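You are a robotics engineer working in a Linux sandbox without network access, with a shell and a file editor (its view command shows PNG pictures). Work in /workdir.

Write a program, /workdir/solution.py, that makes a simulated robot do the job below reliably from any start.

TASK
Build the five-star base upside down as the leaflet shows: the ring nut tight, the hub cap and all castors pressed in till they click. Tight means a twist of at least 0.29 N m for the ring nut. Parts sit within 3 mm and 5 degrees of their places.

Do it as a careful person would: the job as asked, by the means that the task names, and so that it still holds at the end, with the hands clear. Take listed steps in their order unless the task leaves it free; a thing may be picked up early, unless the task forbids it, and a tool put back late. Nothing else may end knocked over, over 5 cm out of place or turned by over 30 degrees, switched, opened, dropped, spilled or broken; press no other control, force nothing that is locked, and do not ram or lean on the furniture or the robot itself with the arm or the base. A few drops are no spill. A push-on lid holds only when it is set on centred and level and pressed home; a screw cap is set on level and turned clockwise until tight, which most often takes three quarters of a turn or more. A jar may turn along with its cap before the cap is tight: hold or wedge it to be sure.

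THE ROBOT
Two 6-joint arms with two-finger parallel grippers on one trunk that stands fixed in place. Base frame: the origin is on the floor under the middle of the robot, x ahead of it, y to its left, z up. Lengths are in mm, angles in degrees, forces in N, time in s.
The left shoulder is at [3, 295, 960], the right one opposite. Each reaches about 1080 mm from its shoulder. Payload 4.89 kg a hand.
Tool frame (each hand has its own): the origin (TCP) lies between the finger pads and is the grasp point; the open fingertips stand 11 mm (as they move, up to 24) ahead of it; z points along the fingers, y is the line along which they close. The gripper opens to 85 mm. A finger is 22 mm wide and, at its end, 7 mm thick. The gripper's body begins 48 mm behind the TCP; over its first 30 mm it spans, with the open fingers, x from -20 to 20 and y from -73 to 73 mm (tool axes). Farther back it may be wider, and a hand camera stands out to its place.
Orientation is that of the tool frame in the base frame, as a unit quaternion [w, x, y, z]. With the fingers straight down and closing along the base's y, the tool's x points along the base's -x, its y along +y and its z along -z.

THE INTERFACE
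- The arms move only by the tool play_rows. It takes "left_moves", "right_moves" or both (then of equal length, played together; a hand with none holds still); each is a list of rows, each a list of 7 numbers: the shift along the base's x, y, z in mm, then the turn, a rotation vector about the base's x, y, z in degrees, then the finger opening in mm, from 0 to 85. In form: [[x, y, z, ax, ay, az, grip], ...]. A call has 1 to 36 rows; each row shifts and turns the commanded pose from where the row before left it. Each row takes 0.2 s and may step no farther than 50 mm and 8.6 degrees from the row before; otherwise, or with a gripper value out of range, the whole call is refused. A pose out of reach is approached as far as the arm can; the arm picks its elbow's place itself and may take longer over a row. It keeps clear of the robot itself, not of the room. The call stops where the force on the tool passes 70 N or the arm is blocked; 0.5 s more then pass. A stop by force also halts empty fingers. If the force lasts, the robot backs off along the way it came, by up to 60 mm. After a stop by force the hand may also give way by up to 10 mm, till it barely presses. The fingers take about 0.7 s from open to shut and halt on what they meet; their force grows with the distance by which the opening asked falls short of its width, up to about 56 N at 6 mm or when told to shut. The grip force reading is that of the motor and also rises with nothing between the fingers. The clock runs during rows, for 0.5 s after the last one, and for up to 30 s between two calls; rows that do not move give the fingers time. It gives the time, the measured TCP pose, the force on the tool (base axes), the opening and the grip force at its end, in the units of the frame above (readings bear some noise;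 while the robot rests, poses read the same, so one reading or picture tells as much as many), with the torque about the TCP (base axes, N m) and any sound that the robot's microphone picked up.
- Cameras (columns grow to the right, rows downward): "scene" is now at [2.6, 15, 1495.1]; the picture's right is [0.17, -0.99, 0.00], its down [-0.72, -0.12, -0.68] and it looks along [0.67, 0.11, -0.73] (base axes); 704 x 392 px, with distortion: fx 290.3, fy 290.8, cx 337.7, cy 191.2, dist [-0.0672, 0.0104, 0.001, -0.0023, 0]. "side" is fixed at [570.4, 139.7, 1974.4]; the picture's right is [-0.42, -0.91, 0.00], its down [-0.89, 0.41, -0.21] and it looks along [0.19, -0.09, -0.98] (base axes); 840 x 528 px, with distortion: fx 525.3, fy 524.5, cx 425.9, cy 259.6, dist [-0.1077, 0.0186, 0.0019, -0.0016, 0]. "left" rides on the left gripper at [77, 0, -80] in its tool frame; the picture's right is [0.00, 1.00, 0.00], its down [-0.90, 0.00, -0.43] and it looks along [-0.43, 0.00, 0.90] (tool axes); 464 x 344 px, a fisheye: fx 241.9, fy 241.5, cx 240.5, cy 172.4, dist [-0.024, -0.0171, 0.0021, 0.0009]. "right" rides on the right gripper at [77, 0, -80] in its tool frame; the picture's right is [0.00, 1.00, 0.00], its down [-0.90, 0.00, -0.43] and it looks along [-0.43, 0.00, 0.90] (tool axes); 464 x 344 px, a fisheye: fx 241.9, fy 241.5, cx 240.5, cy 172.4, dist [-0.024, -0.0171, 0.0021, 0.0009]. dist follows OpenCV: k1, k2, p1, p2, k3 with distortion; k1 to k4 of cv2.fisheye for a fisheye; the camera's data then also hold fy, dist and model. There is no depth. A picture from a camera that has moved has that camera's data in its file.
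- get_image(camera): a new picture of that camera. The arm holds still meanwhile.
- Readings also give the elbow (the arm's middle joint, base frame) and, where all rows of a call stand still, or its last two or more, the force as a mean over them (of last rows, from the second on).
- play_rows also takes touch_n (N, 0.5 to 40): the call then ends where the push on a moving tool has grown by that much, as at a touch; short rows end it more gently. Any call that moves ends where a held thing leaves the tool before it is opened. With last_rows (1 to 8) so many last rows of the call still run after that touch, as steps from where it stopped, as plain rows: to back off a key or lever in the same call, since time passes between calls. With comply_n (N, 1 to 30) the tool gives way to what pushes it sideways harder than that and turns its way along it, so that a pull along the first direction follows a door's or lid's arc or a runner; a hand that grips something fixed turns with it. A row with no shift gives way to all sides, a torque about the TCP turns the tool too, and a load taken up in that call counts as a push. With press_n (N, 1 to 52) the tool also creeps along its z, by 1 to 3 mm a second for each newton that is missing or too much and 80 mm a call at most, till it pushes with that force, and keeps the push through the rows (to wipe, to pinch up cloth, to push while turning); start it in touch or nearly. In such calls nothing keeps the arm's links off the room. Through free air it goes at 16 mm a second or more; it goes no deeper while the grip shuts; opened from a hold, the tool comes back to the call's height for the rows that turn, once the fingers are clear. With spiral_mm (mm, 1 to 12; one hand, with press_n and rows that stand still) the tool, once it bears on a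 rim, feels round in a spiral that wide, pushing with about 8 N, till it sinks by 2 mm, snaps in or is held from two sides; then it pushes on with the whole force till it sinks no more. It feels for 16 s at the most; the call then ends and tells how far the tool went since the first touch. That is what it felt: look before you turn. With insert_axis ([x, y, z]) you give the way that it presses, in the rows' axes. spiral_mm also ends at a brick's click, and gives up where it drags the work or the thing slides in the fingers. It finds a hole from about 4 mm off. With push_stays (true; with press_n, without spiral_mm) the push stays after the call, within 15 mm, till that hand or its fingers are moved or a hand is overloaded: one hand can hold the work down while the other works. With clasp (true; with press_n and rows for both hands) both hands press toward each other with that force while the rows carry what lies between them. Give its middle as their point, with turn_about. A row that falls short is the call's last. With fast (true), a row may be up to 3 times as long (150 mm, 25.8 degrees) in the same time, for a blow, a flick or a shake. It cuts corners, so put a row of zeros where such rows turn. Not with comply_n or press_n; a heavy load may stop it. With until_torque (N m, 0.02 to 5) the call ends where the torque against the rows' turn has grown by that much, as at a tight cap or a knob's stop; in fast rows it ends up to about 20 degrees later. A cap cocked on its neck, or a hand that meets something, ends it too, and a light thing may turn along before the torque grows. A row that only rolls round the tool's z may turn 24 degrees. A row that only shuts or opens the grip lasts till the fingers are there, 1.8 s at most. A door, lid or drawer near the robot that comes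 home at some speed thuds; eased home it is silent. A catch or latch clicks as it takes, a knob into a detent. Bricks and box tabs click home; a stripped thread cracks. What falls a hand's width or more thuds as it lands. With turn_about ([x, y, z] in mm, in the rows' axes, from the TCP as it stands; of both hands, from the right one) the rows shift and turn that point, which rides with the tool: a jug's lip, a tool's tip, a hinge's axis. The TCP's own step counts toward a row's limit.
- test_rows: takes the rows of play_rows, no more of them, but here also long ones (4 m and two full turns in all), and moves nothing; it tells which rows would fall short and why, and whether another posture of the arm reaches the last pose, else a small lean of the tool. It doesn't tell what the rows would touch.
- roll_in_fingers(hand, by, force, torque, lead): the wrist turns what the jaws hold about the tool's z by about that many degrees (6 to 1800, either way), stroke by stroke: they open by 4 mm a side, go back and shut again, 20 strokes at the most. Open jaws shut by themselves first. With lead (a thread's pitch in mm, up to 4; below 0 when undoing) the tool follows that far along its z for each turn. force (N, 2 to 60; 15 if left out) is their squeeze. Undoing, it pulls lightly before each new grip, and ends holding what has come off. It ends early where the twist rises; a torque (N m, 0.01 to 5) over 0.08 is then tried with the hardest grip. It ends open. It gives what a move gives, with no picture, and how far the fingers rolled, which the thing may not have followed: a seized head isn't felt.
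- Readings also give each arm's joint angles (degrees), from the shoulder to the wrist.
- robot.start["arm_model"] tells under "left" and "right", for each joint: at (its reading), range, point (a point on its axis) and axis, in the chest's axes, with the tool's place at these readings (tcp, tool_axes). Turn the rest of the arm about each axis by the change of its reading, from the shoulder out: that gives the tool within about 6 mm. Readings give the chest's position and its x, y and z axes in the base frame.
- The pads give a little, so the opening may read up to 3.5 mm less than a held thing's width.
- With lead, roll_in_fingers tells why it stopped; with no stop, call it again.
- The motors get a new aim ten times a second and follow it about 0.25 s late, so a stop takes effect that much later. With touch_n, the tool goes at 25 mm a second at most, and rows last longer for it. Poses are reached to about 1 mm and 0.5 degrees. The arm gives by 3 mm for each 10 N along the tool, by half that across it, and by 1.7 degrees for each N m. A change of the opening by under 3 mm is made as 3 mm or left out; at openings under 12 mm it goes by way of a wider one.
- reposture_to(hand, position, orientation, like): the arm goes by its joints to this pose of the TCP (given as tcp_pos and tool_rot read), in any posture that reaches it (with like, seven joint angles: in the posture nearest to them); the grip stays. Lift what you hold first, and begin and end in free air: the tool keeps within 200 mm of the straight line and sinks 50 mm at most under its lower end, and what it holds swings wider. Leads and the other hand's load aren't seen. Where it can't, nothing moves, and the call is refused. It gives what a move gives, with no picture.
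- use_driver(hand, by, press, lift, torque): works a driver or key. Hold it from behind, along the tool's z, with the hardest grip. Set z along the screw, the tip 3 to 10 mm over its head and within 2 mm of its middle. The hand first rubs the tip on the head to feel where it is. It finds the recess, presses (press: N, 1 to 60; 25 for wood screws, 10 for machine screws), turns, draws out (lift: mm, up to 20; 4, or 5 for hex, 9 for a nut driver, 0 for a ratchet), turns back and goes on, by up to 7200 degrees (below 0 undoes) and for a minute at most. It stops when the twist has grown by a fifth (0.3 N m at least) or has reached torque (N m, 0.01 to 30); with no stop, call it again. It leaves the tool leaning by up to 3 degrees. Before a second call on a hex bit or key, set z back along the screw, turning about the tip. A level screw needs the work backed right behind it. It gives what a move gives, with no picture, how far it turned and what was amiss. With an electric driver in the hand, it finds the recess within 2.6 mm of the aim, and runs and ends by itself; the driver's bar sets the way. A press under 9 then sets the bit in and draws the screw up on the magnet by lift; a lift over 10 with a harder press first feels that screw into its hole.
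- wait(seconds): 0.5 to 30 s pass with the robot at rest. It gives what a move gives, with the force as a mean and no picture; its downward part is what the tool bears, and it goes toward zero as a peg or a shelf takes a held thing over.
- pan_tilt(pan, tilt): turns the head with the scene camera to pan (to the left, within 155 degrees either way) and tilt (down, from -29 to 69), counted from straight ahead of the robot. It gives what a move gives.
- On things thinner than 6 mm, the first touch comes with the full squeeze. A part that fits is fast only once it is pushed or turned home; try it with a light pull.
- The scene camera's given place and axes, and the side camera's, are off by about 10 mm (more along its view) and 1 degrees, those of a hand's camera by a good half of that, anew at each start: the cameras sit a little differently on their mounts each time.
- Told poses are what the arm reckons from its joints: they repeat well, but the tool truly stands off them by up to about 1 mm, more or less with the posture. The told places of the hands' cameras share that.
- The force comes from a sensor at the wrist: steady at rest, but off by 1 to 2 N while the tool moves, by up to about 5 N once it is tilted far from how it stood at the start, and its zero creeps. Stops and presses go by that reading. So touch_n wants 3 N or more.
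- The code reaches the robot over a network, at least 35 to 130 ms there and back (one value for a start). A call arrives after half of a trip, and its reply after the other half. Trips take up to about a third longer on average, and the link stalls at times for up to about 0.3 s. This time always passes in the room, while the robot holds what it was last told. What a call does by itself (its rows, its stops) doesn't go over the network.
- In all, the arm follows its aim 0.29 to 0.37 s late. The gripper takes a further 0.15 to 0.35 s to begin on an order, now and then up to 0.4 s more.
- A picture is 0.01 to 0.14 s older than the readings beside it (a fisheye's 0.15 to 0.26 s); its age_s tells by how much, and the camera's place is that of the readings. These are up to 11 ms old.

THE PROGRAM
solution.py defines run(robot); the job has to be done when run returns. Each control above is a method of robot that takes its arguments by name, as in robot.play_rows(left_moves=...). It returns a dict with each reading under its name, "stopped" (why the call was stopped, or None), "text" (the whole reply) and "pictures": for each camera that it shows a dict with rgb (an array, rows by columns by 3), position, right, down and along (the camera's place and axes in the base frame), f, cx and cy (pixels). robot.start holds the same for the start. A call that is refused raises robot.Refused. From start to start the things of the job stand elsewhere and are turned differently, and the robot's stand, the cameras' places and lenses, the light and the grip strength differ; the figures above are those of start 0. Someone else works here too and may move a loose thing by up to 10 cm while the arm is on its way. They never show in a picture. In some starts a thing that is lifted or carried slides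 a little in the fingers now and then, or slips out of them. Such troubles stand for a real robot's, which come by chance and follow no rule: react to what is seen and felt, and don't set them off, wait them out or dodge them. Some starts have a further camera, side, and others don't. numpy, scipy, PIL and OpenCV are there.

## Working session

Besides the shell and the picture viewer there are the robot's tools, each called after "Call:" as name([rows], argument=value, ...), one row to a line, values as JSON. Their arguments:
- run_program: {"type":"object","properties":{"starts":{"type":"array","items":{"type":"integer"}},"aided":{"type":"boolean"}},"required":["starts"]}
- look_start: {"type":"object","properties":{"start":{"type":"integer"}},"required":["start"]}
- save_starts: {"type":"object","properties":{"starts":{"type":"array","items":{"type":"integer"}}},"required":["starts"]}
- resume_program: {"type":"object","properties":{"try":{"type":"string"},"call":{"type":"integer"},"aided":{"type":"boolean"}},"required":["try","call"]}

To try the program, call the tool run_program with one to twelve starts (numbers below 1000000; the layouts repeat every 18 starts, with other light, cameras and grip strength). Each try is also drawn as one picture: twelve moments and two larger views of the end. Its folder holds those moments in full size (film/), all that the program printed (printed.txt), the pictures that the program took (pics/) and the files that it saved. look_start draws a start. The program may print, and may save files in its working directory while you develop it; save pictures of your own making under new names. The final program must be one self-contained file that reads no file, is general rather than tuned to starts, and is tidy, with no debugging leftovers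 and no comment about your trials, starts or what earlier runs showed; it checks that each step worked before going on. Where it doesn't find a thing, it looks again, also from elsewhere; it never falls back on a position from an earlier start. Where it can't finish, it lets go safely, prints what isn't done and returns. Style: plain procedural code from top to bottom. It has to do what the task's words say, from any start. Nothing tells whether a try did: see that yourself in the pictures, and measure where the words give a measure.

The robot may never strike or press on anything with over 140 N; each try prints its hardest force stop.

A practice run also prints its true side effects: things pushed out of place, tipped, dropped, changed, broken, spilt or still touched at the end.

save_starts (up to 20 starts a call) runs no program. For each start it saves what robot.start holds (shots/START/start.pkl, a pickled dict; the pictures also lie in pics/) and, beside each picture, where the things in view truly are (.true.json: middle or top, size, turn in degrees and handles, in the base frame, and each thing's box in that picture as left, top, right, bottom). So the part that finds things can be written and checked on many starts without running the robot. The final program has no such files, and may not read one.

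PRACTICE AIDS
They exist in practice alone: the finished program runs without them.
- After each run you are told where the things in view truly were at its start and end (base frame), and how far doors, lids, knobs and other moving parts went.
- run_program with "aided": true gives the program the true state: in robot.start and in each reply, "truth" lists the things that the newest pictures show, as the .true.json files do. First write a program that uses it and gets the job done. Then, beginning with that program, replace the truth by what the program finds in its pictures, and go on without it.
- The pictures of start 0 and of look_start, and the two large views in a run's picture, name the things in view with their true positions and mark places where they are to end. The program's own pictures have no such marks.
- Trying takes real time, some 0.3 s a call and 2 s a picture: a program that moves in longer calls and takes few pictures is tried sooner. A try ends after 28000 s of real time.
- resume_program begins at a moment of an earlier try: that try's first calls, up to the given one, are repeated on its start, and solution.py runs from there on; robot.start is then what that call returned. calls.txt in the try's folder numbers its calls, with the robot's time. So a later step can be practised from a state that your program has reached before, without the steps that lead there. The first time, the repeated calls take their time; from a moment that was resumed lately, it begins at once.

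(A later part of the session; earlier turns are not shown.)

```bash
cd /workdir; cat src/e_moving.py; cat src/f_keeping.py; cat src/z_debug.py
```

```text
# ------------------------------------------------------------------------------------ moving

ROBOT = Record(link=None, clicks=0, misses=0)
# For each arm: its readings, the opening asked for, the one with which it lets go, what it holds
# and the pose of that in the tool frame.
ARMS = {hand: Record(pose=None, width=85, twist=0, opening=85, wide=85, load=None, hold=None)
        for hand in HANDS}
PARKS = {"left": frame((560, 640, 1000), DOWN), "right": frame((560, -560, 1000), DOWN)}


def note(reply):
    """Keeps the readings of a reply, and moves what a hand holds along with it."""
    for hand, arm in ARMS.items():
        w, *axis = reply[hand + "_tool_rot"]
        angle = 2 * np.degrees(np.arctan2(length(np.array(axis)), w))
        arm.pose = frame(reply[hand + "_tcp_pos"], turn(unit(np.array(axis)), angle))
        arm.width, arm.twist = reply[hand + "_gripper_width"], reply[hand + "_moment"][2]
        if arm.load:
            arm.load.pose = arm.pose @ arm.hold
    heard = [line for line in reply.get("text", "").splitlines() if line.startswith("heard")]
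    ROBOT.clicks += any("snap" in line or "click" in line for line in heard)


def rows(hand, start, end, stride, angle=8):
    """Equal rows from one pose to another, with the hand's opening."""
    step = np.r_[end[:3, 3] - start[:3, 3], turn_vector(end[:3, :3] @ start[:3, :3].T)]
    count = int(np.ceil(max(length(step[:3]) / stride, length(step[3:]) / angle) - 0.002))
    return [[*map(float, step / max(count, 1)), float(ARMS[hand].opening)]] * count


def still(hand, count):
    return [[0, 0, 0, 0, 0, 0, float(ARMS[hand].opening)]] * count


def play(hand, moves, **options):
    """Plays rows with one hand; gives why they were stopped, if they were."""
    arm, stopped = ARMS[hand], None
    while moves and not stopped:
        reply = ROBOT.link.play_rows(**{hand + "_moves": moves[:36]}, **options)
        note(reply)
        trace_reply(hand, moves[:36], options, reply)  #DBG
        moves, stopped = moves[36:], reply["stopped"]
    if arm.load and (arm.width < 8 or "left the tool" in (stopped or "")):
        lost, arm.load = arm.load, None
        forget(lost)
        raise RuntimeError(f"the {lost.kind} slipped out of the fingers")
    return stopped


def set_fingers(hand, opening):
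    ARMS[hand].opening = opening
    play(hand, still(hand, 1))


def bulk(hand, opening):
    """Points on the hand and on its load in the tool frame, now and at another opening."""
    arm = ARMS[hand]
    points = hand_points(round(opening or arm.width), round(arm.width))
    return np.r_[points, apply(arm.hold, skin(arm.load))] if arm.load else points


def lift(hand, height):
    pose = ARMS[hand].pose
    play(hand, rows(hand, pose, within_reach(hand, shifted(pose, height * Z)), 15))


def route(hand, goal, opening):
    """Tool poses from above the hand's pose to above the goal, clear of all that is known."""
    start = ARMS[hand].pose
    shift, bend = (goal - start)[:3, 3], turn_vector(swing(start[:3, 2], goal[:3, 2]))
    roll, last = roll_of(hand, start), roll_of(hand, goal)
    count = int(max(length(shift) / 65, (abs(last - roll) + length(bend)) / 15)) + 1
    way = np.array([tool_at(hand, start[:3, 3] + share * shift, turn(bend, share) @ start[:3, 2],
                            roll + share * (last - roll))
                    for share in np.linspace(0, 1, 2 * count + 1)])
    heights = height_maps(surroundings(ARMS[hand].load), (18, 45))
    if count > 2 and not ARMS[hand].load:       # high enough for parts that aren't known
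        heights[18] = np.maximum(heights[18], TOP + 72)
    joints = wrist(hand, way[:, :3, 3], way[:, :3, 2]).joints
    level = way[:, 2, 3] + np.maximum(sunk(heights[18], carried(way, bulk(hand, opening))) + 24,
                                      np.maximum(sunk(heights[45], joints - 70 * Z), 0))
    level = np.max([level, np.r_[level[1:], 0], np.r_[0, level[:-1]]], axis=0)
    rising, falling = np.maximum.accumulate(level), np.maximum.accumulate(level[::-1])[::-1]
    way[:, 2, 3] = np.minimum(rising, falling)
    return [within_reach(hand, pose) for pose in way[::2]]


def within_reach(hand, pose):
    """The pose, drawn towards the shoulder or moved ahead as far as the arm needs it."""
    arm = wrist(hand, pose[:3, 3], pose[:3, 2])
    inwards = unit((SHOULDERS[hand] - pose[:3, 3]) * (1, 1, 0))
    return shifted(pose, 1.05 * max(arm.stretch - 811, 0) * inwards + max(-arm.room - 15, 0) * X)


def travel(hand, goal, opening=None):
    """Takes the hand up, over what is in its way and down to the goal, the other hand parked."""
    arm, other = ARMS[hand], HANDS[hand == "left"]
    if goal is not PARKS[hand] and length((ARMS[other].pose - PARKS[other])[:3, 3]) > 30:
        travel(other, PARKS[other])
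    goal = within_reach(hand, goal)
    way = route(hand, goal, opening)
    moves = rows(hand, arm.pose, way[0], 20 if arm.load else 40) + still(hand, 1)
    arm.opening = opening or arm.opening
    for start, end in zip(way, way[1:]):
        moves += rows(hand, start, end, *((35, 9) if arm.load else (80, 20)))
    moves += still(hand, 1) + rows(hand, way[-1], goal, 30) + still(hand, 1)
    if play(hand, moves, fast=True) or length((arm.pose - goal)[:3, 3]) > 12:
        raise RuntimeError(f"the {hand} hand was held up on its way")
    if abs(arm.width - arm.opening) > 2 and not arm.load:
        set_fingers(hand, arm.opening)


def feel_down(hand, goal, beyond=0, stride=5, up=Z):
    """Lowers the hand to the goal and so far beyond, or till it touches; gives the height left."""
    arm = ARMS[hand]
    above = shifted(goal, (arm.pose - goal)[2, 3] * up / up[2])
    play(hand, rows(hand, arm.pose, above, 5, 2)
         + rows(hand, above, shifted(goal, -beyond * Z), stride), touch_n=5)
    return (arm.pose - goal)[2, 3]


def hover(hand, tool, opening):
    """Takes the hand to just above all that lies round a tool pose."""
    points = apply(tool, hand_points(opening, opening))
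    above = sunk(height_maps(surroundings(), (9,))[9], points) + 6
    travel(hand, shifted(tool, above * Z), opening)


def grasp(hand, tool, grip, leeway=4):
    """Comes down to the tool pose and shuts the fingers on what is there."""
    arm = ARMS[hand]
    ROBOT.misses += 1
    MISSES.append(tool)
    hover(hand, tool, grip.opening)
    along_pads = Z - tool[2, 1] * tool[:3, 1]
    if all(feel_down(hand, tool, up=along_pads) > 3 for _ in range(2)):
        raise RuntimeError("the fingers met something on their way down")
    arm.wide, arm.idle_twist = grip.opening, arm.twist
    set_fingers(hand, 0)
    if arm.width < 8 or not -2 - leeway < arm.width - grip.width < leeway:
        release(hand)
        raise RuntimeError("the part wasn't between the fingers")
    ROBOT.misses = 0
    MISSES.pop()


def release(hand):
    """Opens the fingers and draws them back."""
    arm = ARMS[hand]
    arm.load = None
    set_fingers(hand, arm.wide)
    play(hand, rows(hand, arm.pose, arm.pose @ frame(-25 * Z), 25))


def look(hand):
    arm = ARMS[hand]
    view = new_view(hand, ROBOT.link.get_image(camera=hand)["pictures"][hand], arm.pose, arm.width)
    trace_view(view)  #DBG
    return view


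def look_at(hand, point, like, distance):
    """A view of the point, in a list that is empty if the hand can't take one."""
    pose = viewpoint(hand, point, like, distance)
    if pose is None:
        return []
    travel(hand, pose, None if ARMS[hand].load else 85)
    return [look(hand)]
# ---------------------------------------------------------------------- keeping track of things

LOOKOUTS = {"left": [(745, 330), (935, 330), (935, 650), (745, 650)],
            "right": [(745, -330), (935, -330), (925, -50), (745, -50)]}
TOURS = cycle([(0, 0, 0), (-40, -130, 30), (-100, 70, -40)])    # ahead, outwards and yaw


def survey():
    """Views of the whole table by both hands, from other places on each tour."""
    views, (ahead, outwards, yaw) = [], next(TOURS)
    for hand in HANDS:
        side = np.sign(SHOULDERS[hand][1])
        spots = [np.array([x + ahead, y + side * outwards, TOP]) for x, y in LOOKOUTS[hand]]
        for spot in [middle(hub) for hub in parts("hub", True)] + spots:
            views += look_at(hand, spot, turn(Z, side * yaw) @ DOWN, 330)
    return views


def calibrate(hand, hub, far_views):
    """Looks at the hub from four sides, to learn where it is and how the camera sits."""
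    spot, views = middle(hub), []
    outward = turn(Z, heading(spot - SHOULDERS[hand]))
    for yaw, lean, aside in ((0, 30, 50), (-75, 20, 0), (0, 10, -50), (75, 20, 0)):
        views += look_at(hand, spot + aside * outward @ Y,
                         outward @ turn(Z, yaw) @ turn(Y, -lean) @ DOWN, 210)
    slack = (10, 10, 0.1, 0.2, 0.2, 5)
    fit([hub], views, [], slack, reaches=(26, 22, 18, 14, 10, 6, 4), calibrate=hand)
    rivals = [resting("hub", turn(Z, yaw), middle(hub)) for yaw in range(0, 72, 6)]
    hub.pose = max(rivals, key=lambda rival: fit([rival], views, [], FLAT, reaches=(4, 2))).pose
    more = [view for view in far_views if view.hand == hand and clarity(view, hub) > 0.25]
    score = fit([hub], views + more, [], slack, reaches=(5, 4, 3, 2, 2), calibrate=hand)
    trace("calibrated", hand, len(views), round(score, 2), say(hub), MOUNT[hand][:3, 3], turn_vector(MOUNT[hand][:3, :3]))  #DBG
    if len(views) < 3 or score < 0.55:
        MOUNT[hand] = np.eye(4)
        raise RuntimeError("the hub isn't seen clearly")


def get_bearings():
    """Learns the table, the boards, the cameras and where the parts lie."""
    views = survey()
    learn_wood(views)
    find_furniture(views)
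    spots = [guess.spot for guess in guesses("hub", views, [], SCENE.area)]
    if not spots:
        raise RuntimeError("the hub isn't in sight")
    SCENE.parts = [resting("hub", np.eye(3), min(spots, key=ground))]
    for hand in HANDS[::-1]:
        calibrate(hand, SCENE.parts[0], views)
    find_furniture(views)
    search_missing(views)
    SCENE.surveyed = True


def on_table(*without):
    without += tuple(arm.load for arm in ARMS.values())
    return [p for p in SCENE.parts if not any(p is item for item in without)]


def base():
    """The hub, then all that is fitted to it."""
    return parts("hub", True) + [p for p in SCENE.parts if p.fitted and p.kind != "hub"]


def move_base(moves, views, enough):
    """Moves the base by the move that the views bear out best; tells whether they bear out any."""
    fitted, loose = base(), [p for p in SCENE.parts if not p.fitted]
    best = (0, fitted)
    for move in moves:
        rival, yaw = [thing(p.kind, move @ p.pose) for p in fitted], abs(heading(move[:3, 0]))
        score = fit(rival, views, loose + rival, FLAT, reaches=(8, 4, 2))
        if score > 0.45:                        # the smaller turn is the likelier one
            best = max(best, (score - min(yaw / 100, 0.08) - yaw / 1000, rival), key=first)
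        if best[0] > enough:
            break
    trace("base", round(best[0], 2), len(moves), change(fitted[0].pose, best[1][0].pose))  #DBG
    for item, rival in zip(fitted, best[1]):
        item.pose = rival.pose
    return best[1] is not fitted


def follow_base(views):
    """Follows small shifts and turns of the base; tells whether it is seen about where it was."""
    return move_base([turned(np.eye(4), turn(Z, yaw), middle(base()[0]))
                      for yaw in (0, 1.5, -1.5, 3, -3, 5, -5, 7, -7, 10, -10)], views, 0.65)


def find_base(views):
    """Finds the base where it was or, if it was moved, by its legs or its bare hub."""
    centre, marks = middle(base()[0]), parts("leg", True) or base()
    views = best_views(views, base()[0], 4)
    if not follow_base(views):
        found = search(marks[0].kind, views, [p for p in SCENE.parts if not p.fitted], len(marks),
                       area_round(centre, 280))
        moves = [level_move(known.pose, seen.pose) for seen, known in product(found, marks)
                 if seen.pose[2, 2] > 0.99]
        move_base([move for move in moves if length(apply(move, centre) - centre) < 160], views, 1)


def sits_right(item, goal):
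    """Whether a part lies well within the tolerance of a goal pose."""
    point, axis = STEM * (item.kind == "castor"), 0 if item.kind == "leg" else 2
    return (length(apply(item.pose, point) - apply(goal, point)) < 2.5
            and angle_between(item.pose[:3, axis], goal[:3, axis]) < 5)


def search_missing(views):
    """Looks on the table for the parts that aren't known."""
    for kind, count in COUNTS.items():
        if len(parts(kind)) < count:
            SCENE.parts += search(kind, views, on_table(), count - len(parts(kind)), SCENE.area)
    trace("stock", {name: len(parts(name)) for name in COUNTS})  #DBG


def search_aloft(kind, views):
    """Looks for a part that lies unnoticed in one of its places or on top of other things."""
    for poses in vacancies(kind) if kind not in ("hub", "cap") else []:
        rivals = [thing(kind, pose) for pose in (poses if kind == "castor" else poses[:1])]
        merit, item = recognise(rivals, views, on_table(), 6)
        trace("   seat", round(merit, 2), say(item))  #DBG
        if merit > 0.5 and length((middle(item) - middle(rivals[0]))[:2]) < 45:
            return [item]
    return search(kind, views, on_table(), 1, SCENE.area, 33)


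def take_stock(kind):
    """Checks the parts that can have moved and looks for the missing, most for those of a kind."""
    views = survey()
    if base():
        find_base(views)
    for item in on_table():
        movable = not item.fitted or item.kind == "leg" and not parts("plate", True)
        if movable and max(clarity(view, item) for view in views) > 0.45:
            merit, seen = recognise([item], views, on_table(item), 10)
            trace("   check", round(merit, 2), say(seen))  #DBG
            if merit < 0.4 or item.fitted and length(middle(seen) - middle(item)) > 8:
                forget(item)
            item.pose = level_move(item.pose, seen.pose) @ item.pose if item.fitted else seen.pose
    search_missing(views)
    if len(parts(kind)) < COUNTS[kind]:
        views += survey()
        search_missing(views)
    if len(parts(kind)) < COUNTS[kind]:
        SCENE.parts += search_aloft(kind, views)


def inspect(hand, item, like, doubt):
    """Looks closely at a loose part from two sides, and round about if its merit there leaves
    doubt; tells whether it has been seen closely."""
    spot, others = middle(item), on_table(item)
    aside = turn(Z, -50 * np.sign(roll_of(hand, frame(spot, like)) + 0.1)) @ like
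    views = look_at(hand, spot, aside, 175) + look_at(hand, spot, like, 165)
    merit, seen = recognise([item], views, others, 16) if views else (0, item)
    trace("inspect", round(merit, 2), say(seen), change(item.pose, seen.pose))  #DBG
    found = []
    if merit < doubt:
        views = look_at(hand, spot, aside, 300) + look_at(hand, spot, like, 300)
        found = search(item.kind, views, others, 1, area_round(spot, 130)) if views else []
    if merit < 0.33 and not found:
        forget(item)
        raise RuntimeError(f"the {item.kind} isn't where it was")
    item.pose = (found + [seen])[0].pose
    return not found
import pickle, time, traceback
np.set_printoptions(suppress=True, precision=1, linewidth=200)
DEBUG = Record(log=None, views=[], t=0)
def trace(*words):
    if DEBUG.log is None: DEBUG.log = open("log.txt", "w")
    print("%6.1f" % DEBUG.t, *words, file=DEBUG.log, flush=True)
def say(it): return '%s %s z%s yaw %.1f' % (it.kind, middle(it).round(1), np.array2string(it.pose[:3, 2], precision=2), heading(it.pose[:3, 0]))
def change(a, b): return 'moved %s %s' % ((b - a)[:3, 3], turn_vector(b[:3, :3] @ a[:3, :3].T))
def trace_reply(hand, moves, options, reply):
    DEBUG.t = reply["t"]; arm = ARMS[hand]
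    extra = [l for l in reply["text"].split("\n") if not l.startswith(("left_", "right_", "chest", "head", "t:", "stopped", "left joints", "right joints", "truth"))]
    trace("   .", hand[0], len(moves), *["%s=%s" % (k[:6], v) for k, v in options.items() if k not in ("insert_axis", "fast")], arm.pose[:3, 3], "lean %.0f roll %.0f" % (angle_between(arm.pose[:3, 2], -Z), roll_of(hand, arm.pose)),
          "F", np.array(reply[hand + "_ft_force"]), "Mz", arm.twist, "w", arm.width, (reply["stopped"] or "").split("): ")[-1][:40], " | ".join(extra)[:150])
def trace_view(view):
    record = dict(vars(view), maps=None, rgb=cv2.imencode(".png", view.rgb)[1], gripper=(view.gripper.pose, ARMS[view.hand].width), mount=dict(MOUNT), wood=dict(WOOD),
                  parts=[(p.kind, p.pose, p.fitted, any(p is a.load for a in ARMS.values())) for p in SCENE.parts], boards=[(b.kind, b.pose) for b in SCENE.boards])
    with open("views.pkl", "ab") as f: pickle.dump(record, f)
    DEBUG.views.append(0); trace("   view", len(DEBUG.views) - 1, view.hand)
DEBUG.mishaps = Counter()
def trace_mishap(mishap, step):
    trace("MISHAP", mishap, "|", step.name); DEBUG.mishaps[step.name] += "injected" not in str(mishap)
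    if DEBUG.mishaps[step.name] > 5:
        if not INJECT or step.kind not in ("bush", "castor", "cap"): raise KeyError("debug abort")
        print("GIVEN UP", step.name); trace("GIVEN UP", step.name); DEBUG.mishaps.clear()
        for kind in {step.kind, "castor"} if step.kind == "bush" else {step.kind}: COUNTS[kind] -= 1
    if DEBUG.t > 2600: raise KeyError("debug abort")
INJECT = 0
if INJECT == 3:
    GRIPS["leg"] += grips_round((100, 0, 9), 2.5, 29, (0, 25, -25), (0, 180), 9, frame((0, 0, 14.9)))
    def roll_to(item, want):
        heights = height_maps(surroundings(item)); rests = stopovers(item.kind, heights)
        rests = rests[[want(r[0, 0]) for r in rests]]
        costs = grip_costs(item.kind, rests, heights) + grip_costs(item.kind, item.pose[None], heights)[:, None, None]
        h, r, t, s, g = np.unravel_index(np.argmin(costs), costs.shape); hand, grip = HANDS[h], GRIPS[item.kind][g]; arm = ARMS[hand]
        trace("roll", hand, costs.min(), g, say(item))
        if not np.isfinite(costs.min()): return
        grasp(hand, item.pose @ grip.pose, grip); arm.load, arm.hold = item, inverse(arm.pose) @ item.pose
        lay_down(hand, rests[r, t, s]); trace("expected", say(item))
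        if not inspect(hand, item, DOWN, 0.6): inspect(hand, item, DOWN, 0.33)
    def build():
        global handiest
        try: get_bearings()
        except RuntimeError: get_bearings()
        def attempt(f):
            try: f()
            except RuntimeError as e: trace("MISHAP", e); recover("leg")
        for _ in range(3):
            if not parts("hub", True): attempt(lambda: advance("hub"))
        leg = min(parts("leg"), key=lambda p: middle(p)[1])
        attempt(lambda: inspect("left", leg, DOWN, 0.6))
        attempt(lambda: roll_to(leg, lambda p: abs(p[2, 1]) > 0.9))
        attempt(lambda: roll_to(leg, lambda p: p[2, 2] < -0.9))
        plain = handiest
        handiest = lambda items, goals: plain([min(items, key=lambda p: middle(p)[1])], goals)
        for _ in range(5):
            if not parts("leg", True): attempt(lambda: advance("leg"))
if INJECT == 4:
    def build():
        try: get_bearings()
        except RuntimeError: get_bearings()
        for item in parts("castor") * 2:
            try:
                if not any(item is p for p in SCENE.parts): continue
                hand = nearest_hand(middle(item))
                for rnd in range(2):
                    heights = height_maps(surroundings(item)); rests = stopovers("castor", heights)
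                    costs = grip_costs("castor", rests, heights) + grip_costs("castor", item.pose[None], heights)[:, None, None]
                    costs[..., :102] = np.inf; costs[..., 114:] = np.inf
                    h, r, t, s, g = np.unravel_index(np.argmin(costs), costs.shape); hand, grip = HANDS[h], GRIPS["castor"][g]; arm = ARMS[hand]
                    trace("test", hand, costs.min(), g, say(item))
                    if not np.isfinite(costs.min()): break
                    if not rnd: inspect(hand, item, (item.pose @ grip.pose)[:3, :3], 0.45)
                if not np.isfinite(costs.min()): continue
                grasp(hand, item.pose @ grip.pose, grip); arm.load, arm.hold = item, inverse(arm.pose) @ item.pose; arm.origins = [thing("castor", item.pose)]
                trace("gripped", arm.width)
                lay_down(hand, rests[r, t, s]); trace("expected", say(item))
                inspect(hand, item, arm.pose[:3, :3], 0.45)
            except RuntimeError as e: trace("MISHAP", e); recover("castor")
if INJECT == 5:
    def build():
        try: get_bearings()
        except RuntimeError: get_bearings()
        def shift_to(item, want, doubt):
            for rnd in range(2):
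                heights = height_maps(surroundings(item)); rests = stopovers("castor", heights)
                rests = rests[[want(r[0, 0]) for r in rests]]
                costs = grip_costs("castor", rests, heights) + grip_costs("castor", item.pose[None], heights)[:, None, None]
                h, r, t, s, g = np.unravel_index(np.argmin(costs), costs.shape); hand, grip = HANDS[h], GRIPS["castor"][g]; arm = ARMS[hand]
                trace("test", hand, round(costs.min(), 1), g, say(item))
                if not np.isfinite(costs.min()): return False
                if not rnd: inspect(hand, item, (item.pose @ grip.pose)[:3, :3], 0.45)
            grasp(hand, item.pose @ grip.pose, grip); arm.load, arm.hold = item, inverse(arm.pose) @ item.pose; arm.origins = [thing("castor", item.pose)]
            trace("gripped", arm.width)
            lay_down(hand, rests[r, t, s]); trace("expected", say(item))
            return True
        for item in parts("castor")[:4]:
            try:
                if not any(item is p for p in SCENE.parts): continue
                for _ in range(2):
                    if shift_to(item, lambda p: p[2, 0] < -0.9, 0.45): shift_to(item, lambda p: abs(p[2, 1]) > 0.9, 0.45)
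                inspect(nearest_hand(middle(item)), item, DOWN, 0.45)
            except RuntimeError as e: trace("MISHAP", e); recover("castor")
if INJECT in (1, 2):
    plain_play, plain_grasp, plain_site = play, grasp, building_site
    DEBUG.fresh, DEBUG.drops, DEBUG.rng, DEBUG.moved = False, Counter(), np.random.default_rng(), False
    def grasp(hand, tool, grip):
        plain_grasp(hand, tool, grip); DEBUG.fresh = True
    def building_site(hub):
        site = plain_site(hub)
        if not DEBUG.moved and not hub.fitted and INJECT > 1: site = shifted(site, np.array([45, -65, 0]))
        return site
    def play(hand, moves, **options):
        arm = ARMS[hand]
        if arm.load and DEBUG.fresh and options.get("fast"):
            DEBUG.fresh, kind = False, arm.load.kind; key = (kind, len(parts(kind, True)))
            if DEBUG.rng.random() < (0 if DEBUG.drops[key] else dict(hub=0.3, leg=0.45, plate=0.9, nut=0.9, cap=0.7, bush=0.45, castor=0.45)[kind]):
                DEBUG.drops[key] += 1; k = int(DEBUG.rng.integers(2, min(len(moves) - 2, 11) + 1)); wide = min(arm.wide + 10, 85)
                lost, arm.load, arm.opening = arm.load, None, wide; forget(lost); trace("DROP", kind, k, len(moves))
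                plain_play(hand, [m if i < k else m[:6] + [float(wide)] for i, m in enumerate(moves)][:min(k + 4, len(moves) - 3)] + still(hand, 2), **options)
                raise RuntimeError(f"injected drop of the {kind}")
        return plain_play(hand, moves, **options)
    def tighten():
        align_legs(); SCENE.tight = True
plain_run = run
def run(robot):
    try: plain_run(robot)
    except Exception:
        trace(traceback.format_exc()); print(traceback.format_exc()[-600:])
    for p in SCENE.parts: trace("end", p.fitted, say(p))
    print("t", DEBUG.t)
```

```bash
cd /workdir; for r in runs/024_*; do echo == $r; grep -nE " (leg|stroke) " $r/log.txt | grep -vE "choice|grasp|inspect" | tail -12; done | cut -c1-170; ls runs/025_start83 runs/024_start67; ls tmp | head -100
```

```text
== runs/024_start67
251: 305.2 leg 0.81 moved [ 0.2 -0.1 -0. ] [-0.   0.   0.4]
252: 305.2 leg 0.89 moved [ 0.   0.2 -0. ] [-0.   0.   0.1]
253: 305.2 leg 0.84 moved [ 0.1  0.2 -0. ] [ 0.  0. -0.]
260: 323.2 stroke None 0
267: 343.4 stroke None 0
274: 363.4 stroke None 0
287: 387.6 stroke stopped in row 21 (left hand): the torque grew by the amount asked; the commanded pose is now the measured one 0.7
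623: 877.5 end True leg [832.7  50.2 754.8] z[-0. -0.  1.] yaw -59.3
624: 877.5 end True leg [893.7 194.8 755. ] z[-0. -0.  1.] yaw 12.7
625: 877.5 end True leg [776.1 299.2 755. ] z[-0. -0.  1.] yaw 84.9
626: 877.5 end True leg [675.1  64.  754.7] z[-0. -0.  1.] yaw -131.3
627: 877.5 end True leg [640.5 218.8 754.8] z[-0. -0.  1.] yaw 156.8
== runs/024_start68
322: 417.6 leg 0.89 moved [-0.6  0.8  0. ] [ 0.   0.  -0.2]
323: 417.6 leg 0.84 moved [ 0.6 -0.5 -0. ] [-0.  -0.  -0.2]
324: 417.6 leg 0.85 moved [-0.4 -0.6 -0. ] [ 0.  -0.   0.2]
331: 436.2 stroke None 0
338: 456.8 stroke None 0
345: 477.6 stroke None 0
358: 503.1 stroke stopped in row 21 (left hand): the torque grew by the amount asked; the commanded pose is now the measured one 0.59
762:1151.7 end True leg [705.6 185.2 754.9] z[ 0. -0.  1.] yaw -134.2
763:1151.7 end True leg [929.9 304.1 754.7] z[ 0. -0.  1.] yaw 10.1
764:1151.7 end True leg [861.3 162.7 754.6] z[ 0. -0.  1.] yaw -62.4
765:1151.7 end True leg [678.6 340.  755. ] z[ 0. -0.  1.] yaw 154.0
777:1151.7 end True leg [816.9 413.8 754.9] z[ 0. -0.  1.] yaw 82.3
== runs/024_start69
252: 327.8 leg 0.77 moved [ 0.2 -0.3 -0. ] [0. 0. 0.]
253: 327.8 leg 0.85 moved [-0.   0.8  0. ] [ 0.  -0.   0.3]
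254: 327.8 leg 0.75 moved [ 0.4  0.3 -0. ] [-0.  -0.   0.5]
261: 347.1 stroke None 0
268: 368.8 stroke None 0
275: 389.9 stroke None 0
284: 410.9 stroke stopped in row 21 (left hand): the torque grew by the amount asked; the commanded pose is now the measured one 0.53
603: 891.6 end True leg [778.3  26.5 754.6] z[-0. -0.  1.] yaw -68.1
604: 891.6 end True leg [860.2 160.1 754.8] z[-0. -0.  1.] yaw 3.9
605: 891.6 end True leg [759.9 281.1 755. ] z[-0. -0.  1.] yaw 76.3
606: 891.6 end True leg [625.4  63.6 754.7] z[-0. -0.  1.] yaw -139.6
607: 891.6 end True leg [613.2 220.9 754.9] z[-0. -0.  1.] yaw 149.0
== runs/024_start70
253: 311.7 leg 0.88 moved [ 1.5  0.5 -0. ] [-0.  -0.   0.6]
254: 311.7 leg 0.87 moved [ 0.5  0.9 -0. ] [ 0.  -0.  -0.1]
255: 311.7 leg 0.86 moved [-1.7 -0.5 -0. ] [-0.   0.  -0.4]
262: 329.8 stroke None 0
269: 350.1 stroke None 0
276: 370.2 stroke None 0
287: 392.0 stroke stopped in row 22 (left hand): the torque grew by the amount asked; the commanded pose is now the measured one 0.77
631: 918.0 end True leg [851.6  75.8 754.6] z[-0. -0.  1.] yaw -54.7
632: 918.0 end True leg [774.9 318.3 755.1] z[-0. -0.  1.] yaw 89.7
633: 918.0 end True leg [647.2 226.5 754.7] z[-0. -0.  1.] yaw 162.0
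634: 918.0 end True leg [694.1  76.7 754.4] z[-0. -0.  1.] yaw -126.6
635: 918.0 end True leg [900.7 223.8 755. ] z[-0. -0.  1.] yaw 17.2
== runs/024_start71
252: 324.4 leg 0.88 moved [ 0.  -0.5 -0. ] [ 0.  0. -0.]
253: 324.4 leg 0.85 moved [-0.9  0.9  0. ] [ 0.   0.  -0.8]
254: 324.4 leg 0.89 moved [ 0.5  0.5 -0. ] [ 0.  -0.  -0.2]
261: 342.9 stroke None 0
268: 363.8 stroke None 0
275: 384.6 stroke None 0
284: 405.2 stroke stopped in row 21 (left hand): the torque grew by the amount asked; the commanded pose is now the measured one 0.62
672:1016.7 end True leg [681.4 272.3 754.9] z[-0. -0.  1.] yaw 153.1
673:1016.7 end True leg [932.5 230.5 754.9] z[-0. -0.  1.] yaw 8.8
674:1016.7 end True leg [823.2 342.9 754.9] z[-0. -0.  1.] yaw 80.6
675:1016.7 end True leg [859.5  90.4 754.8] z[-0. -0.  1.] yaw -64.1
676:1016.7 end True leg [705.7 116.7 754.7] z[-0. -0.  1.] yaw -135.4
== runs/024_start72
251: 313.2 leg 0.82 moved [-0.2  0.6  0. ] [ 0.   0.  -0.1]
252: 313.2 leg 0.87 moved [ 0.6  0.7 -0. ] [ 0.  -0.   0.4]
253: 313.2 leg 0.8 moved [ 0.4 -0.  -0. ] [-0.  -0.   0.1]
260: 331.4 stroke None 0
267: 352.2 stroke None 0
274: 372.8 stroke None 0
287: 397.9 stroke stopped in row 21 (left hand): the torque grew by the amount asked; the commanded pose is now the measured one 0.61
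590: 823.2 end True leg [795.5 249.2 755. ] z[-0. -0.  1.] yaw 78.2
591: 823.2 end True leg [899.5 132.4 754.9] z[-0. -0.  1.] yaw 6.5
592: 823.2 end True leg [823.1  -4.6 754.7] z[-0. -0.  1.] yaw -65.8
593: 823.2 end True leg [669.4  27.6 754.7] z[-0. -0.  1.] yaw -137.5
594: 823.2 end True leg [651.7 184.7 754.8] z[-0. -0.  1.] yaw 150.4
== runs/024_start73
253: 327.4 leg 0.82 moved [-0.8 -0.9 -0. ] [ 0.  -0.   0.3]
254: 327.4 leg 0.82 moved [ 0.6 -1.  -0. ] [-0.  -0.  -0.2]
255: 327.4 leg 0.83 moved [-0.2  0.6 -0. ] [0.  0.  0.6]
262: 346.4 stroke None 0
269: 367.4 stroke None 0
276: 388.3 stroke None 0
289: 414.4 stroke stopped in row 21 (left hand): the torque grew by the amount asked; the commanded pose is now the measured one 0.56
636: 962.7 end True leg [860.3 225.7 754.8] z[ 0. -0.  1.] yaw 12.3
637: 962.7 end True leg [640.   99.5 754.9] z[ 0. -0.  1.] yaw -132.4
638: 962.7 end True leg [744.2 331.3 754.9] z[ 0. -0.  1.] yaw 83.8
639: 962.7 end True leg [608.5 253.7 754.9] z[ 0. -0.  1.] yaw 155.4
640: 962.7 end True leg [797.3  82.3 754.8] z[ 0. -0.  1.] yaw -59.9
== runs/024_start74
308: 385.6 leg 0.87 moved [-0.4 -0.5 -0. ] [-0.   0.  -0.1]
309: 385.6 leg 0.8 moved [ 0.3 -0.6 -0. ] [-0.  -0.  -0.1]
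310: 385.6 leg 0.92 moved [ 0.5  0.3 -0. ] [ 0.  -0.   0.1]
317: 404.0 stroke None 0
324: 424.7 stroke None 0
331: 445.4 stroke None 0
344: 471.8 stroke stopped in row 20 (left hand): the torque grew by the amount asked; the commanded pose is now the measured one 0.54
687:1007.2 end True leg [909.9 182.2 755.1] z[-0.  0.  1.] yaw -1.6
688:1007.2 end True leg [815.4  56.9 755. ] z[-0.  0.  1.] yaw -73.4
689:1007.2 end True leg [822.  311.8 754.9] z[-0.  0.  1.] yaw 70.5
690:1007.2 end True leg [670.9 266.9 754.6] z[-0.  0.  1.] yaw 142.9
703:1007.2 end True leg [667.2 109.  754.7] z[-0.  0.  1.] yaw -145.3
== runs/024_start76
252: 330.7 leg 0.9 moved [ 0.3 -1.1 -0. ] [-0.  -0.   0.9]
253: 330.7 leg 0.91 moved [0.9 0.6 0. ] [ 0. -0. -0.]
254: 330.7 leg 0.77 moved [ 0.8 -0.5 -0. ] [-0.  -0.   0.5]
261: 349.6 stroke None 0
268: 370.4 stroke None 0
275: 391.1 stroke None 0
290: 419.6 stroke stopped in row 20 (left hand): the torque grew by the amount asked; the commanded pose is now the measured one 0.79
801:1271.7 end True leg [933.1 293.  754.9] z[-0.  0.  1.] yaw -4.1
802:1271.7 end True leg [832.2 172.6 754.9] z[-0.  0.  1.] yaw -76.5
803:1271.7 end True leg [849.7 426.5 754.7] z[-0.  0.  1.] yaw 68.8
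804:1271.7 end True leg [686.7 231.7 754.8] z[-0.  0.  1.] yaw -148.1
805:1271.7 end True leg [697.5 387.9 754.7] z[-0.  0.  1.] yaw 140.5
== runs/024_start78
254: 314.1 leg 0.88 moved [-1.4 -0.6 -0. ] [ 0.  0. -0.]
255: 314.1 leg 0.89 moved [ 0.5  1.5 -0. ] [ 0.  -0.   0.4]
256: 314.1 leg 0.89 moved [ 1.  -0.1  0. ] [-0.  -0.   0.5]
263: 332.4 stroke None 0
270: 352.6 stroke None 0
277: 373.8 stroke None 0
290: 398.7 stroke stopped in row 21 (left hand): the torque grew by the amount asked; the commanded pose is now the measured one 0.63
641: 968.3 end True leg [831.6  79.6 754.9] z[-0. -0.  1.] yaw -59.5
642: 968.3 end True leg [775.9 328.1 754.9] z[-0. -0.  1.] yaw 84.9
643: 968.3 end True leg [893.2 223.8 755. ] z[-0. -0.  1.] yaw 12.6
644: 968.3 end True leg [675.1  94.8 754.8] z[-0. -0.  1.] yaw -131.1
645: 968.3 end True leg [640.1 247.6 754.7] z[-0. -0.  1.] yaw 157.2
== runs/024_start79
255: 337.0 leg 0.84 moved [-0.6  0.5 -0. ] [0.  0.  0.3]
256: 337.0 leg 0.92 moved [ 0.3  0.6 -0. ] [ 0.  -0.  -0.1]
257: 337.0 leg 0.77 moved [ 0.1  0.3 -0. ] [-0.   0.  -0.5]
264: 355.3 stroke None 0
271: 375.7 stroke None 0
278: 396.1 stroke None 0
291: 421.2 stroke stopped in row 21 (left hand): the torque grew by the amount asked; the commanded pose is now the measured one 0.58
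621: 908.1 end True leg [907.2 266.7 754.8] z[ 0. -0.  1.] yaw 0.3
622: 908.1 end True leg [814.5 394.2 754.9] z[ 0. -0.  1.] yaw 73.0
623: 908.1 end True leg [817.2 139.1 754.8] z[ 0. -0.  1.] yaw -71.4
624: 908.1 end True leg [666.5 187.  754.8] z[ 0. -0.  1.] yaw -143.7
625: 908.1 end True leg [665.9 345.6 754.9] z[ 0. -0.  1.] yaw 144.0
== runs/024_start84
313: 385.8 leg 0.84 moved [ 0.6 -0.4 -0. ] [ 0.  -0.   0.7]
314: 385.8 leg 0.82 moved [-0.   1.1 -0. ] [-0.  -0.   0.2]
315: 385.8 leg 0.75 moved [0.8 0.1 0. ] [-0.  -0.   0.3]
322: 404.6 stroke None 0
329: 425.7 stroke None 0
336: 446.4 stroke None 0
357: 482.2 stroke stopped in row 21 (left hand): the torque grew by the amount asked; the commanded pose is now the measured one 0.42
729:1057.7 end True leg [932.2 305.8 754.8] z[ 0. -0.  1.] yaw 6.0
730:1057.7 end True leg [698.8 202.7 754.9] z[ 0. -0.  1.] yaw -138.4
731:1057.7 end True leg [827.6 423.  755. ] z[ 0. -0.  1.] yaw 78.2
732:1057.7 end True leg [853.5 169.5 754.7] z[ 0. -0.  1.] yaw -66.3
745:1057.7 end True leg [683.6 359.6 755. ] z[ 0. -0.  1.] yaw 150.1
runs/024_start67:
calls.txt
film
film.png
log.txt
pics
printed.txt
solution.py
views.pkl

runs/025_start83:
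calls.txt
film
film.png
pics
printed.txt
solution.py
a.txt
a_new.py
b.txt
c1.py
c2.py
c3.py
c4.py
c5.py
c6.py
c7.py
c8.py
cal.pkl
cal005.pkl
d0.txt
d1.txt
drops0.pkl
drops1.pkl
drops10.pkl
drops11.pkl
drops12.pkl
drops13.pkl
drops14.pkl
drops15.pkl
drops2.pkl
drops3.pkl
drops4.pkl
drops5.pkl
drops6.pkl
drops7.pkl
drops8.pkl
drops9.pkl
e1.py
e2.py
e3.py
e4.py
e5.py
e6.py
ends.png
final.py
final_v20.py
ims0.pkl
ims6.pkl
ims8.pkl
l1.py
m0.png
m0.txt
m1.png
m10.txt
m2.png
m3.txt
m8.txt
mock0
mock1
mock10
mock12
mock2
mock3
mock4
mock7
mock8
mont.py
o1
o1.txt
o2
o2.txt
old1
oldparts
p1
p2
parts0.pkl
parts1.pkl
parts10.pkl
parts11.pkl
parts12.pkl
parts13.pkl
parts14.pkl
parts15.pkl
parts2.pkl
parts3.pkl
parts4.pkl
parts5.pkl
parts6.pkl
parts7.pkl
parts8.pkl
parts9.pkl
prof
s1.py
s2.py
src_v12
src_v13
src_v14
src_v15
src_v16
src_v17
src_v18
src_v19
sub.py
t1.py
t10.py
t11.py
```

```bash
cd /workdir; sed -n 238,345p runs/024_start67/log.txt | cut -c1-230
```

```text
 298.0    . l 1 [763.7 165.9 815.6] lean 0 roll 7 F [ 0.2 -0.4  0.9] Mz 0.02 w 66.4  
 298.8    . l 1 [763.8 166.  840.7] lean 0 roll 7 F [ 0.  -0.1 -0.2] Mz 0.0 w 66.4  
 300.5    . l 5 [769.2 165.6 872. ] lean 0 roll 9 F [-0.1 -0.3  0.2] Mz 0.0 w 85.1  
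 300.5    view 47 left
 300.5 base 0.9 11 moved [-0.1 -0.1 -0. ] [ 0. -0. -0.]
 300.5 confirm 0.85 moved [-0.7  0.2 -0. ] [-0.  -0.1 -0. ]
 302.9    . l 7 [719.  190.8 967.5] lean 0 roll -22 F [ 0.9 -0.2 -0.1] Mz 0.0 w 85.1  
 302.9    view 48 left
 305.2    . l 8 [718.2 139.6 967.6] lean 0 roll 42 F [0.1 0.2 0.3] Mz 0.0 w 85.1  
 305.2    view 49 left
 305.2 base 0.84 11 moved [-0.2  0.1 -0. ] [ 0.  -0.   0.1]
 305.2 leg 0.84 moved [ 0.   0.9 -0. ] [0. 0. 0.]
 305.2 leg 0.8 moved [-1.7  0.1 -0. ] [ 0. -0.  0.]
 305.2 leg 0.81 moved [ 0.2 -0.1 -0. ] [-0.   0.   0.4]
 305.2 leg 0.89 moved [ 0.   0.2 -0. ] [-0.   0.   0.1]
 305.2 leg 0.84 moved [ 0.1  0.2 -0. ] [ 0.  0. -0.]
 309.1    . l 12 [764.1 164.8 834.4] lean 0 roll 156 F [ 0.2 -0.1  0.4] Mz 0.02 w 70.4  
 310.9    . l 6 touch_=5 [763.5 165.5 811.4] lean 0 roll 156 F [ 0.8 -0.5  0.6] Mz 0.03 w 70.4  
 312.9    . l 1 [763.7 165.9 811.6] lean 0 roll 156 F [ 0.6 -0.4  0.4] Mz 0.03 w 54.0  
 320.7    . l 36 press_=8 until_=0.18 [763.9 165.6 809.6] lean 0 roll -150 F [-2.6  0.2  8.5] Mz 0.04 w 54.0  
 322.4    . l 1 [763.9 165.6 809.6] lean 0 roll -150 F [0.6 0.1 0.3] Mz 0.0 w 70.0  
 323.2    . l 1 [763.6 165.6 831.2] lean 0 roll -150 F [ 0.3 -0.2  0.3] Mz -0.01 w 70.0  
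 323.2 stroke None 0
 329.2    . l 26 [763.8 165.2 834.1] lean 0 roll 156 F [ 0.1 -0.5  0.4] Mz 0.01 w 70.0  
 331.0    . l 6 touch_=5 [763.  165.8 811.1] lean 0 roll 156 F [ 0.  -1.3  0.7] Mz 0.02 w 70.0  
 332.8    . l 1 [763.2 166.2 811.5] lean 0 roll 156 F [0.3 0.5 3.3] Mz 0.0 w 55.3  
 340.7    . l 36 press_=8 until_=0.18 [763.3 165.3 809.8] lean 0 roll -150 F [-0.6  0.6  6.3] Mz 0.07 w 55.3  
 342.5    . l 1 [763.3 165.3 809.8] lean 0 roll -150 F [ 0.6 -0.2  0.3] Mz 0.01 w 70.0  
 343.4    . l 1 [763.3 165.5 830.8] lean 0 roll -150 F [ 0.3 -0.5  0. ] Mz 0.0 w 70.0  
 343.4 stroke None 0
 349.2    . l 26 [763.1 165.1 835.4] lean 0 roll 156 F [ 0.3 -0.3  0.2] Mz 0.01 w 70.0  
 351.1    . l 6 touch_=5 [763.7 165.6 810.6] lean 0 roll 156 F [0.6 0.2 0.6] Mz 0.02 w 70.0  
 353.1    . l 1 [763.7 165.7 810.8] lean 0 roll 156 F [0.6 0.1 0.5] Mz 0.02 w 56.0  
 360.9    . l 36 press_=8 until_=0.18 [763.9 165.7 809.3] lean 0 roll -150 F [-0.1 -0.2  6.4] Mz 0.07 w 56.0  
 362.5    . l 1 [763.9 165.6 809.2] lean 0 roll -150 F [ 0.6 -0.7  0.4] Mz 0.02 w 70.4  
 363.4    . l 1 [764.  165.5 830.8] lean 0 roll -150 F [ 0.6 -0.9  0.1] Mz 0.0 w 70.4  
 363.4 stroke None 0
 369.2    . l 26 [763.4 165.3 834.6] lean 0 roll 156 F [0.5 0.  0. ] Mz 0.01 w 70.4  
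 371.1    . l 6 touch_=5 [763.9 165.6 810.8] lean 0 roll 156 F [ 0.4 -0.1  0.1] Mz 0.02 w 70.4  
 372.9    . l 1 [763.9 165.8 810.8] lean 0 roll 156 F [ 0.1  0.  -0.3] Mz 0.01 w 56.0  
 377.7    . l 36 press_=8 until_=0.18 [764.3 165.8 809.9] lean 0 roll -11 F [0.6 0.3 0.7] Mz -0.27 w 56.0 the torque grew by the amount asked; the 
 378.7    . l 2 press_=20 [764.3 165.8 809.9] lean 0 roll -11 F [-4.5  0.8 17.6] Mz 0.55 w 56.0  
 379.9    . l 3 press_=20 [764.3 165.8 809.8] lean 0 roll -11 F [-4.6  0.9 18.4] Mz 0.37 w 56.0  
 381.0    . l 2 press_=20 [764.3 165.8 809.8] lean 0 roll -12 F [-4.8  1.2 20.7] Mz 0.59 w 56.0  
 382.2    . l 3 press_=20 [764.3 165.8 809.8] lean 0 roll -12 F [-4.5  0.8 20.9] Mz 0.51 w 56.0  
 383.2    . l 2 press_=20 [764.4 165.7 809.7] lean 0 roll -13 F [-5.3  2.  20.4] Mz 0.72 w 56.0  
 384.5    . l 3 press_=20 [764.5 165.7 809.7] lean 0 roll -14 F [-5.2  1.5 20.5] Mz 0.72 w 56.0  
 386.7    . l 1 [764.5 165.7 809.7] lean 0 roll -14 F [ 0.4 -0.3  0.6] Mz 0.01 w 70.7  
 387.6    . l 1 [764.4 165.6 824.8] lean 0 roll -15 F [ 0.5 -0.6  0. ] Mz 0.0 w 70.7  
 387.6 stroke stopped in row 21 (left hand): the torque grew by the amount asked; the commanded pose is now the measured one 0.7
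 389.7    . l 7 [712.  165.2 967.7] lean 0 roll 10 F [ 0.3 -0.9 -0.5] Mz -0.01 w 85.1  
 389.7    view 50 left
 389.7 base 0.84 11 moved [-0.1 -0.1 -0. ] [ 0.  -0.  -0.1]
 389.7 choice left 0.0 True 0 cap [866.2 405.1 750.5] z[ 0. -0.  1.] yaw 3.6
 392.5    . l 9 [867.1 404.9 828.6] lean 0 roll -38 F [ 0.9 -0.7  1. ] Mz 0.01 w 85.1  
 392.5    view 51 left
 394.9    . l 8 [872.3 406.5 820.1] lean 0 roll 6 F [ 0.2 -0.5  0.6] Mz 0.01 w 85.1  
 394.9    view 52 left
 394.9 inspect 0.87 cap [866.  405.1 750.5] z[0. 0. 1.] yaw -0.1 moved [-0.3 -0.   0. ] [-0.   0.  -3.7]
 394.9 choice left 0.0 True 0 cap [866.  405.1 750.5] z[0. 0. 1.] yaw -0.1
 397.0    . l 5 [865.6 404.9 788. ] lean 0 roll 6 F [ 0.4 -0.3  0.5] Mz 0.0 w 48.4  
 398.5    . l 4 touch_=5 [866.4 404.7 775.6] lean 0 roll 6 F [ 0.5 -0.5  1.3] Mz 0.01 w 48.4  
 400.3    . l 1 [866.4 404.3 775.7] lean 0 roll 6 F [0.8 0.  0.4] Mz 0.01 w 36.7  
 404.2    . l 16 [798.2 162.9 870.3] lean 0 roll 6 F [0.6 0.5 0.8] Mz 0.01 w 36.7  
 404.2    view 53 left
 404.2 hold 0.65 moved [ 0.  -0.5 -0. ] [-0.  0. -0.]
 404.2 base 0.89 11 moved [-0.1 -0.1 -0. ] [-0. -0. -0.]
 404.2 carrier 0.87 moved [-0.2  0.1  0. ] [ 0. -0.  0.]
 406.5    . l 6 [763.2 164.9 855.6] lean 0 roll 7 F [ 0.5 -0.6  0.3] Mz 0.02 w 36.7  
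 408.8    . l 9 touch_=5 [763.2 165.5 839.9] lean 0 roll 7 F [0.9 0.2 1.1] Mz 0.01 w 36.7 the force on the tool changed by as much 
 408.8 left 1.5 [-0.1  0.7]
 410.4    . l 5 press_=25 [763.1 165.7 838.8] lean 1 roll 7 F [-6.1  4.9 22.8] Mz 0.0 w 36.7  heard: snap
 412.5    . l 1 [763.1 165.8 838.8] lean 1 roll 7 F [ 0.6 -0.6  0.5] Mz 0.01 w 48.1  
 413.3    . l 1 [763.2 164.9 852.5] lean 1 roll 7 F [ 0.6 -0.6  0.6] Mz -0.01 w 48.1  
 415.0    . l 5 [769.1 165.5 881.8] lean 0 roll 10 F [ 0.5 -0.4  0.6] Mz -0.02 w 85.1  
 415.0    view 54 left
 415.0 base 0.89 11 moved [0.2 0.2 0. ] [ 0. -0. -0.]
 415.0 confirm 0.79 moved [-0.9 -0.  -0.1] [ 0. -0.  0.]
 415.0 choice left 0.0 True 0 bush [ 733.  -108.5  762.6] z[0. 0. 1.] yaw 0.2
 418.5    . l 9 [ 734.6 -108.2  840.6] lean 0 roll 44 F [ 0.5 -0.2  0.2] Mz 0.0 w 85.1  
 418.5    view 55 left
 421.1    . l 9 [ 738.2 -111.2  831.8] lean 0 roll -1 F [ 0.4 -0.2  0.2] Mz 0.02 w 85.1  
 421.1    view 56 left
 421.1 inspect 0.9 bush [ 732.6 -108.5  762.6] z[-0.  0.  1.] yaw 0.2 moved [-0.4  0.   0. ] [ 0.  -0.   0.1]
 421.1 choice left 0.0 True 0 bush [ 732.6 -108.5  762.6] z[-0.  0.  1.] yaw 0.2
 423.3    . l 5 [ 732.3 -108.6  805.7] lean 0 roll -1 F [ 0.9 -0.1  0.3] Mz 0.01 w 35.3  
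 424.9    . l 5 touch_=5 [ 733.2 -108.7  788.4] lean 0 roll -1 F [ 0.4 -0.1  0.3] Mz 0.01 w 35.3  
 426.1    . l 1 [ 733.1 -108.6  788.3] lean 0 roll -1 F [ 0.4 -0.5  0.4] Mz 0.01 w 23.6  
 429.2    . l 12 [620.3  -9.4 830.5] lean 0 roll -1 F [ 0.5 -0.7 -0.1] Mz 0.01 w 23.6  
 429.2    view 57 left
 429.2 hold 0.81 moved [-0.5 -0.2 -0.1] [-0. -0.  0.]
 429.2 base 0.8 11 moved [0.4 0.7 0. ] [ 0.  -0.   0.1]
 429.2 carrier 0.91 moved [-0.  -0.2  0. ] [ 0.  -0.  -0.1]
 431.5    . l 6 [611.5  -4.3 816. ] lean 1 roll -0 F [ 0.5 -0.5  0.6] Mz 0.01 w 23.6  
 434.6    . l 13 touch_=5 [611.8  -4.2 793.6] lean 1 roll -0 F [0.3 0.1 0.5] Mz 0.01 w 23.6 the force on the tool changed by as much 
 434.6 left 5.0 [0.2 0.2]
 435.8    . l 1 [611.8  -4.2 793.6] lean 1 roll -0 F [ 0.3 -0.1  0.5] Mz 0.02 w 35.3  
 436.7    . l 1 [611.6  -4.1 818.4] lean 1 roll -0 F [ 0.3 -0.4  0.4] Mz 0.0 w 35.3  
 438.9    . l 5 [616.4  -8.  831.9] lean 0 roll -4 F [0.2 0.  0.4] Mz 0.0 w 84.8  
 438.9    view 58 left
 438.9 base 0.79 11 moved [-0.1  0.4  0. ] [ 0.  -0.   0.1]
 438.9 confirm 0.9 moved [-0.3 -0.4 -0. ] [ 0. -0.  0.]
 438.9 choice right 0.0 True 0 bush [ 813.5 -111.8  762.6] z[-0.  0.  1.] yaw -0.3
 443.5    . l 15 [560.5 640.  999.9] lean 0 roll -38 F [ 0.5 -0.6  0. ] Mz 0.0 w 84.8  
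 446.8    . r 13 [ 814.3 -113.   840.7] lean 0 roll -43 F [ 1.  -0.6  0.6] Mz 0.01 w 85.1  
 446.8    view 59 right
 449.4    . r 9 [ 820.3 -110.5  832.1] lean 0 roll 2 F [ 1.3 -0.5 -0.1] Mz 0.0 w 85.1  
 449.4    view 60 right
```

```bash
cd /workdir; cat runs/025_start83/printed.txt | cut -c1-400; echo; tail -5 runs/025_start83/calls.txt | cut -c1-300; ls runs/025_start83/film; cat start0/pics/000_side.json; ls start0 start0/pics
```

```text
The base is built.

450 974.9 s play_rows
451 977.7 s play_rows
452 977.8 s get_image
453 980.9 s play_rows
454 982.5 s play_rows
00_0s.png
01_39s.png
02_88s.png
03_135s.png
04_176s.png
05_250s.png
06_313s.png
07_437s.png
08_543s.png
09_753s.png
10_883s.png
11_983s.png
{"position": [570.4, 139.7, 1974.4], "right": [-0.4237, -0.9058, 0.0], "down": [-0.8861, 0.4144, -0.2078], "along": [0.1882, -0.088, -0.9782], "f": 525.3, "cx": 425.9, "cy": 259.6, "fy": 524.5, "dist": [-0.1077, 0.0186, 0.0019, -0.0016, 0], "model": "radial", "age_s": 0.118}start0:
pics

start0/pics:
000_left.json
000_left.png
000_right.json
000_right.png
000_scene.json
000_scene.png
000_side.json
000_side.png
```

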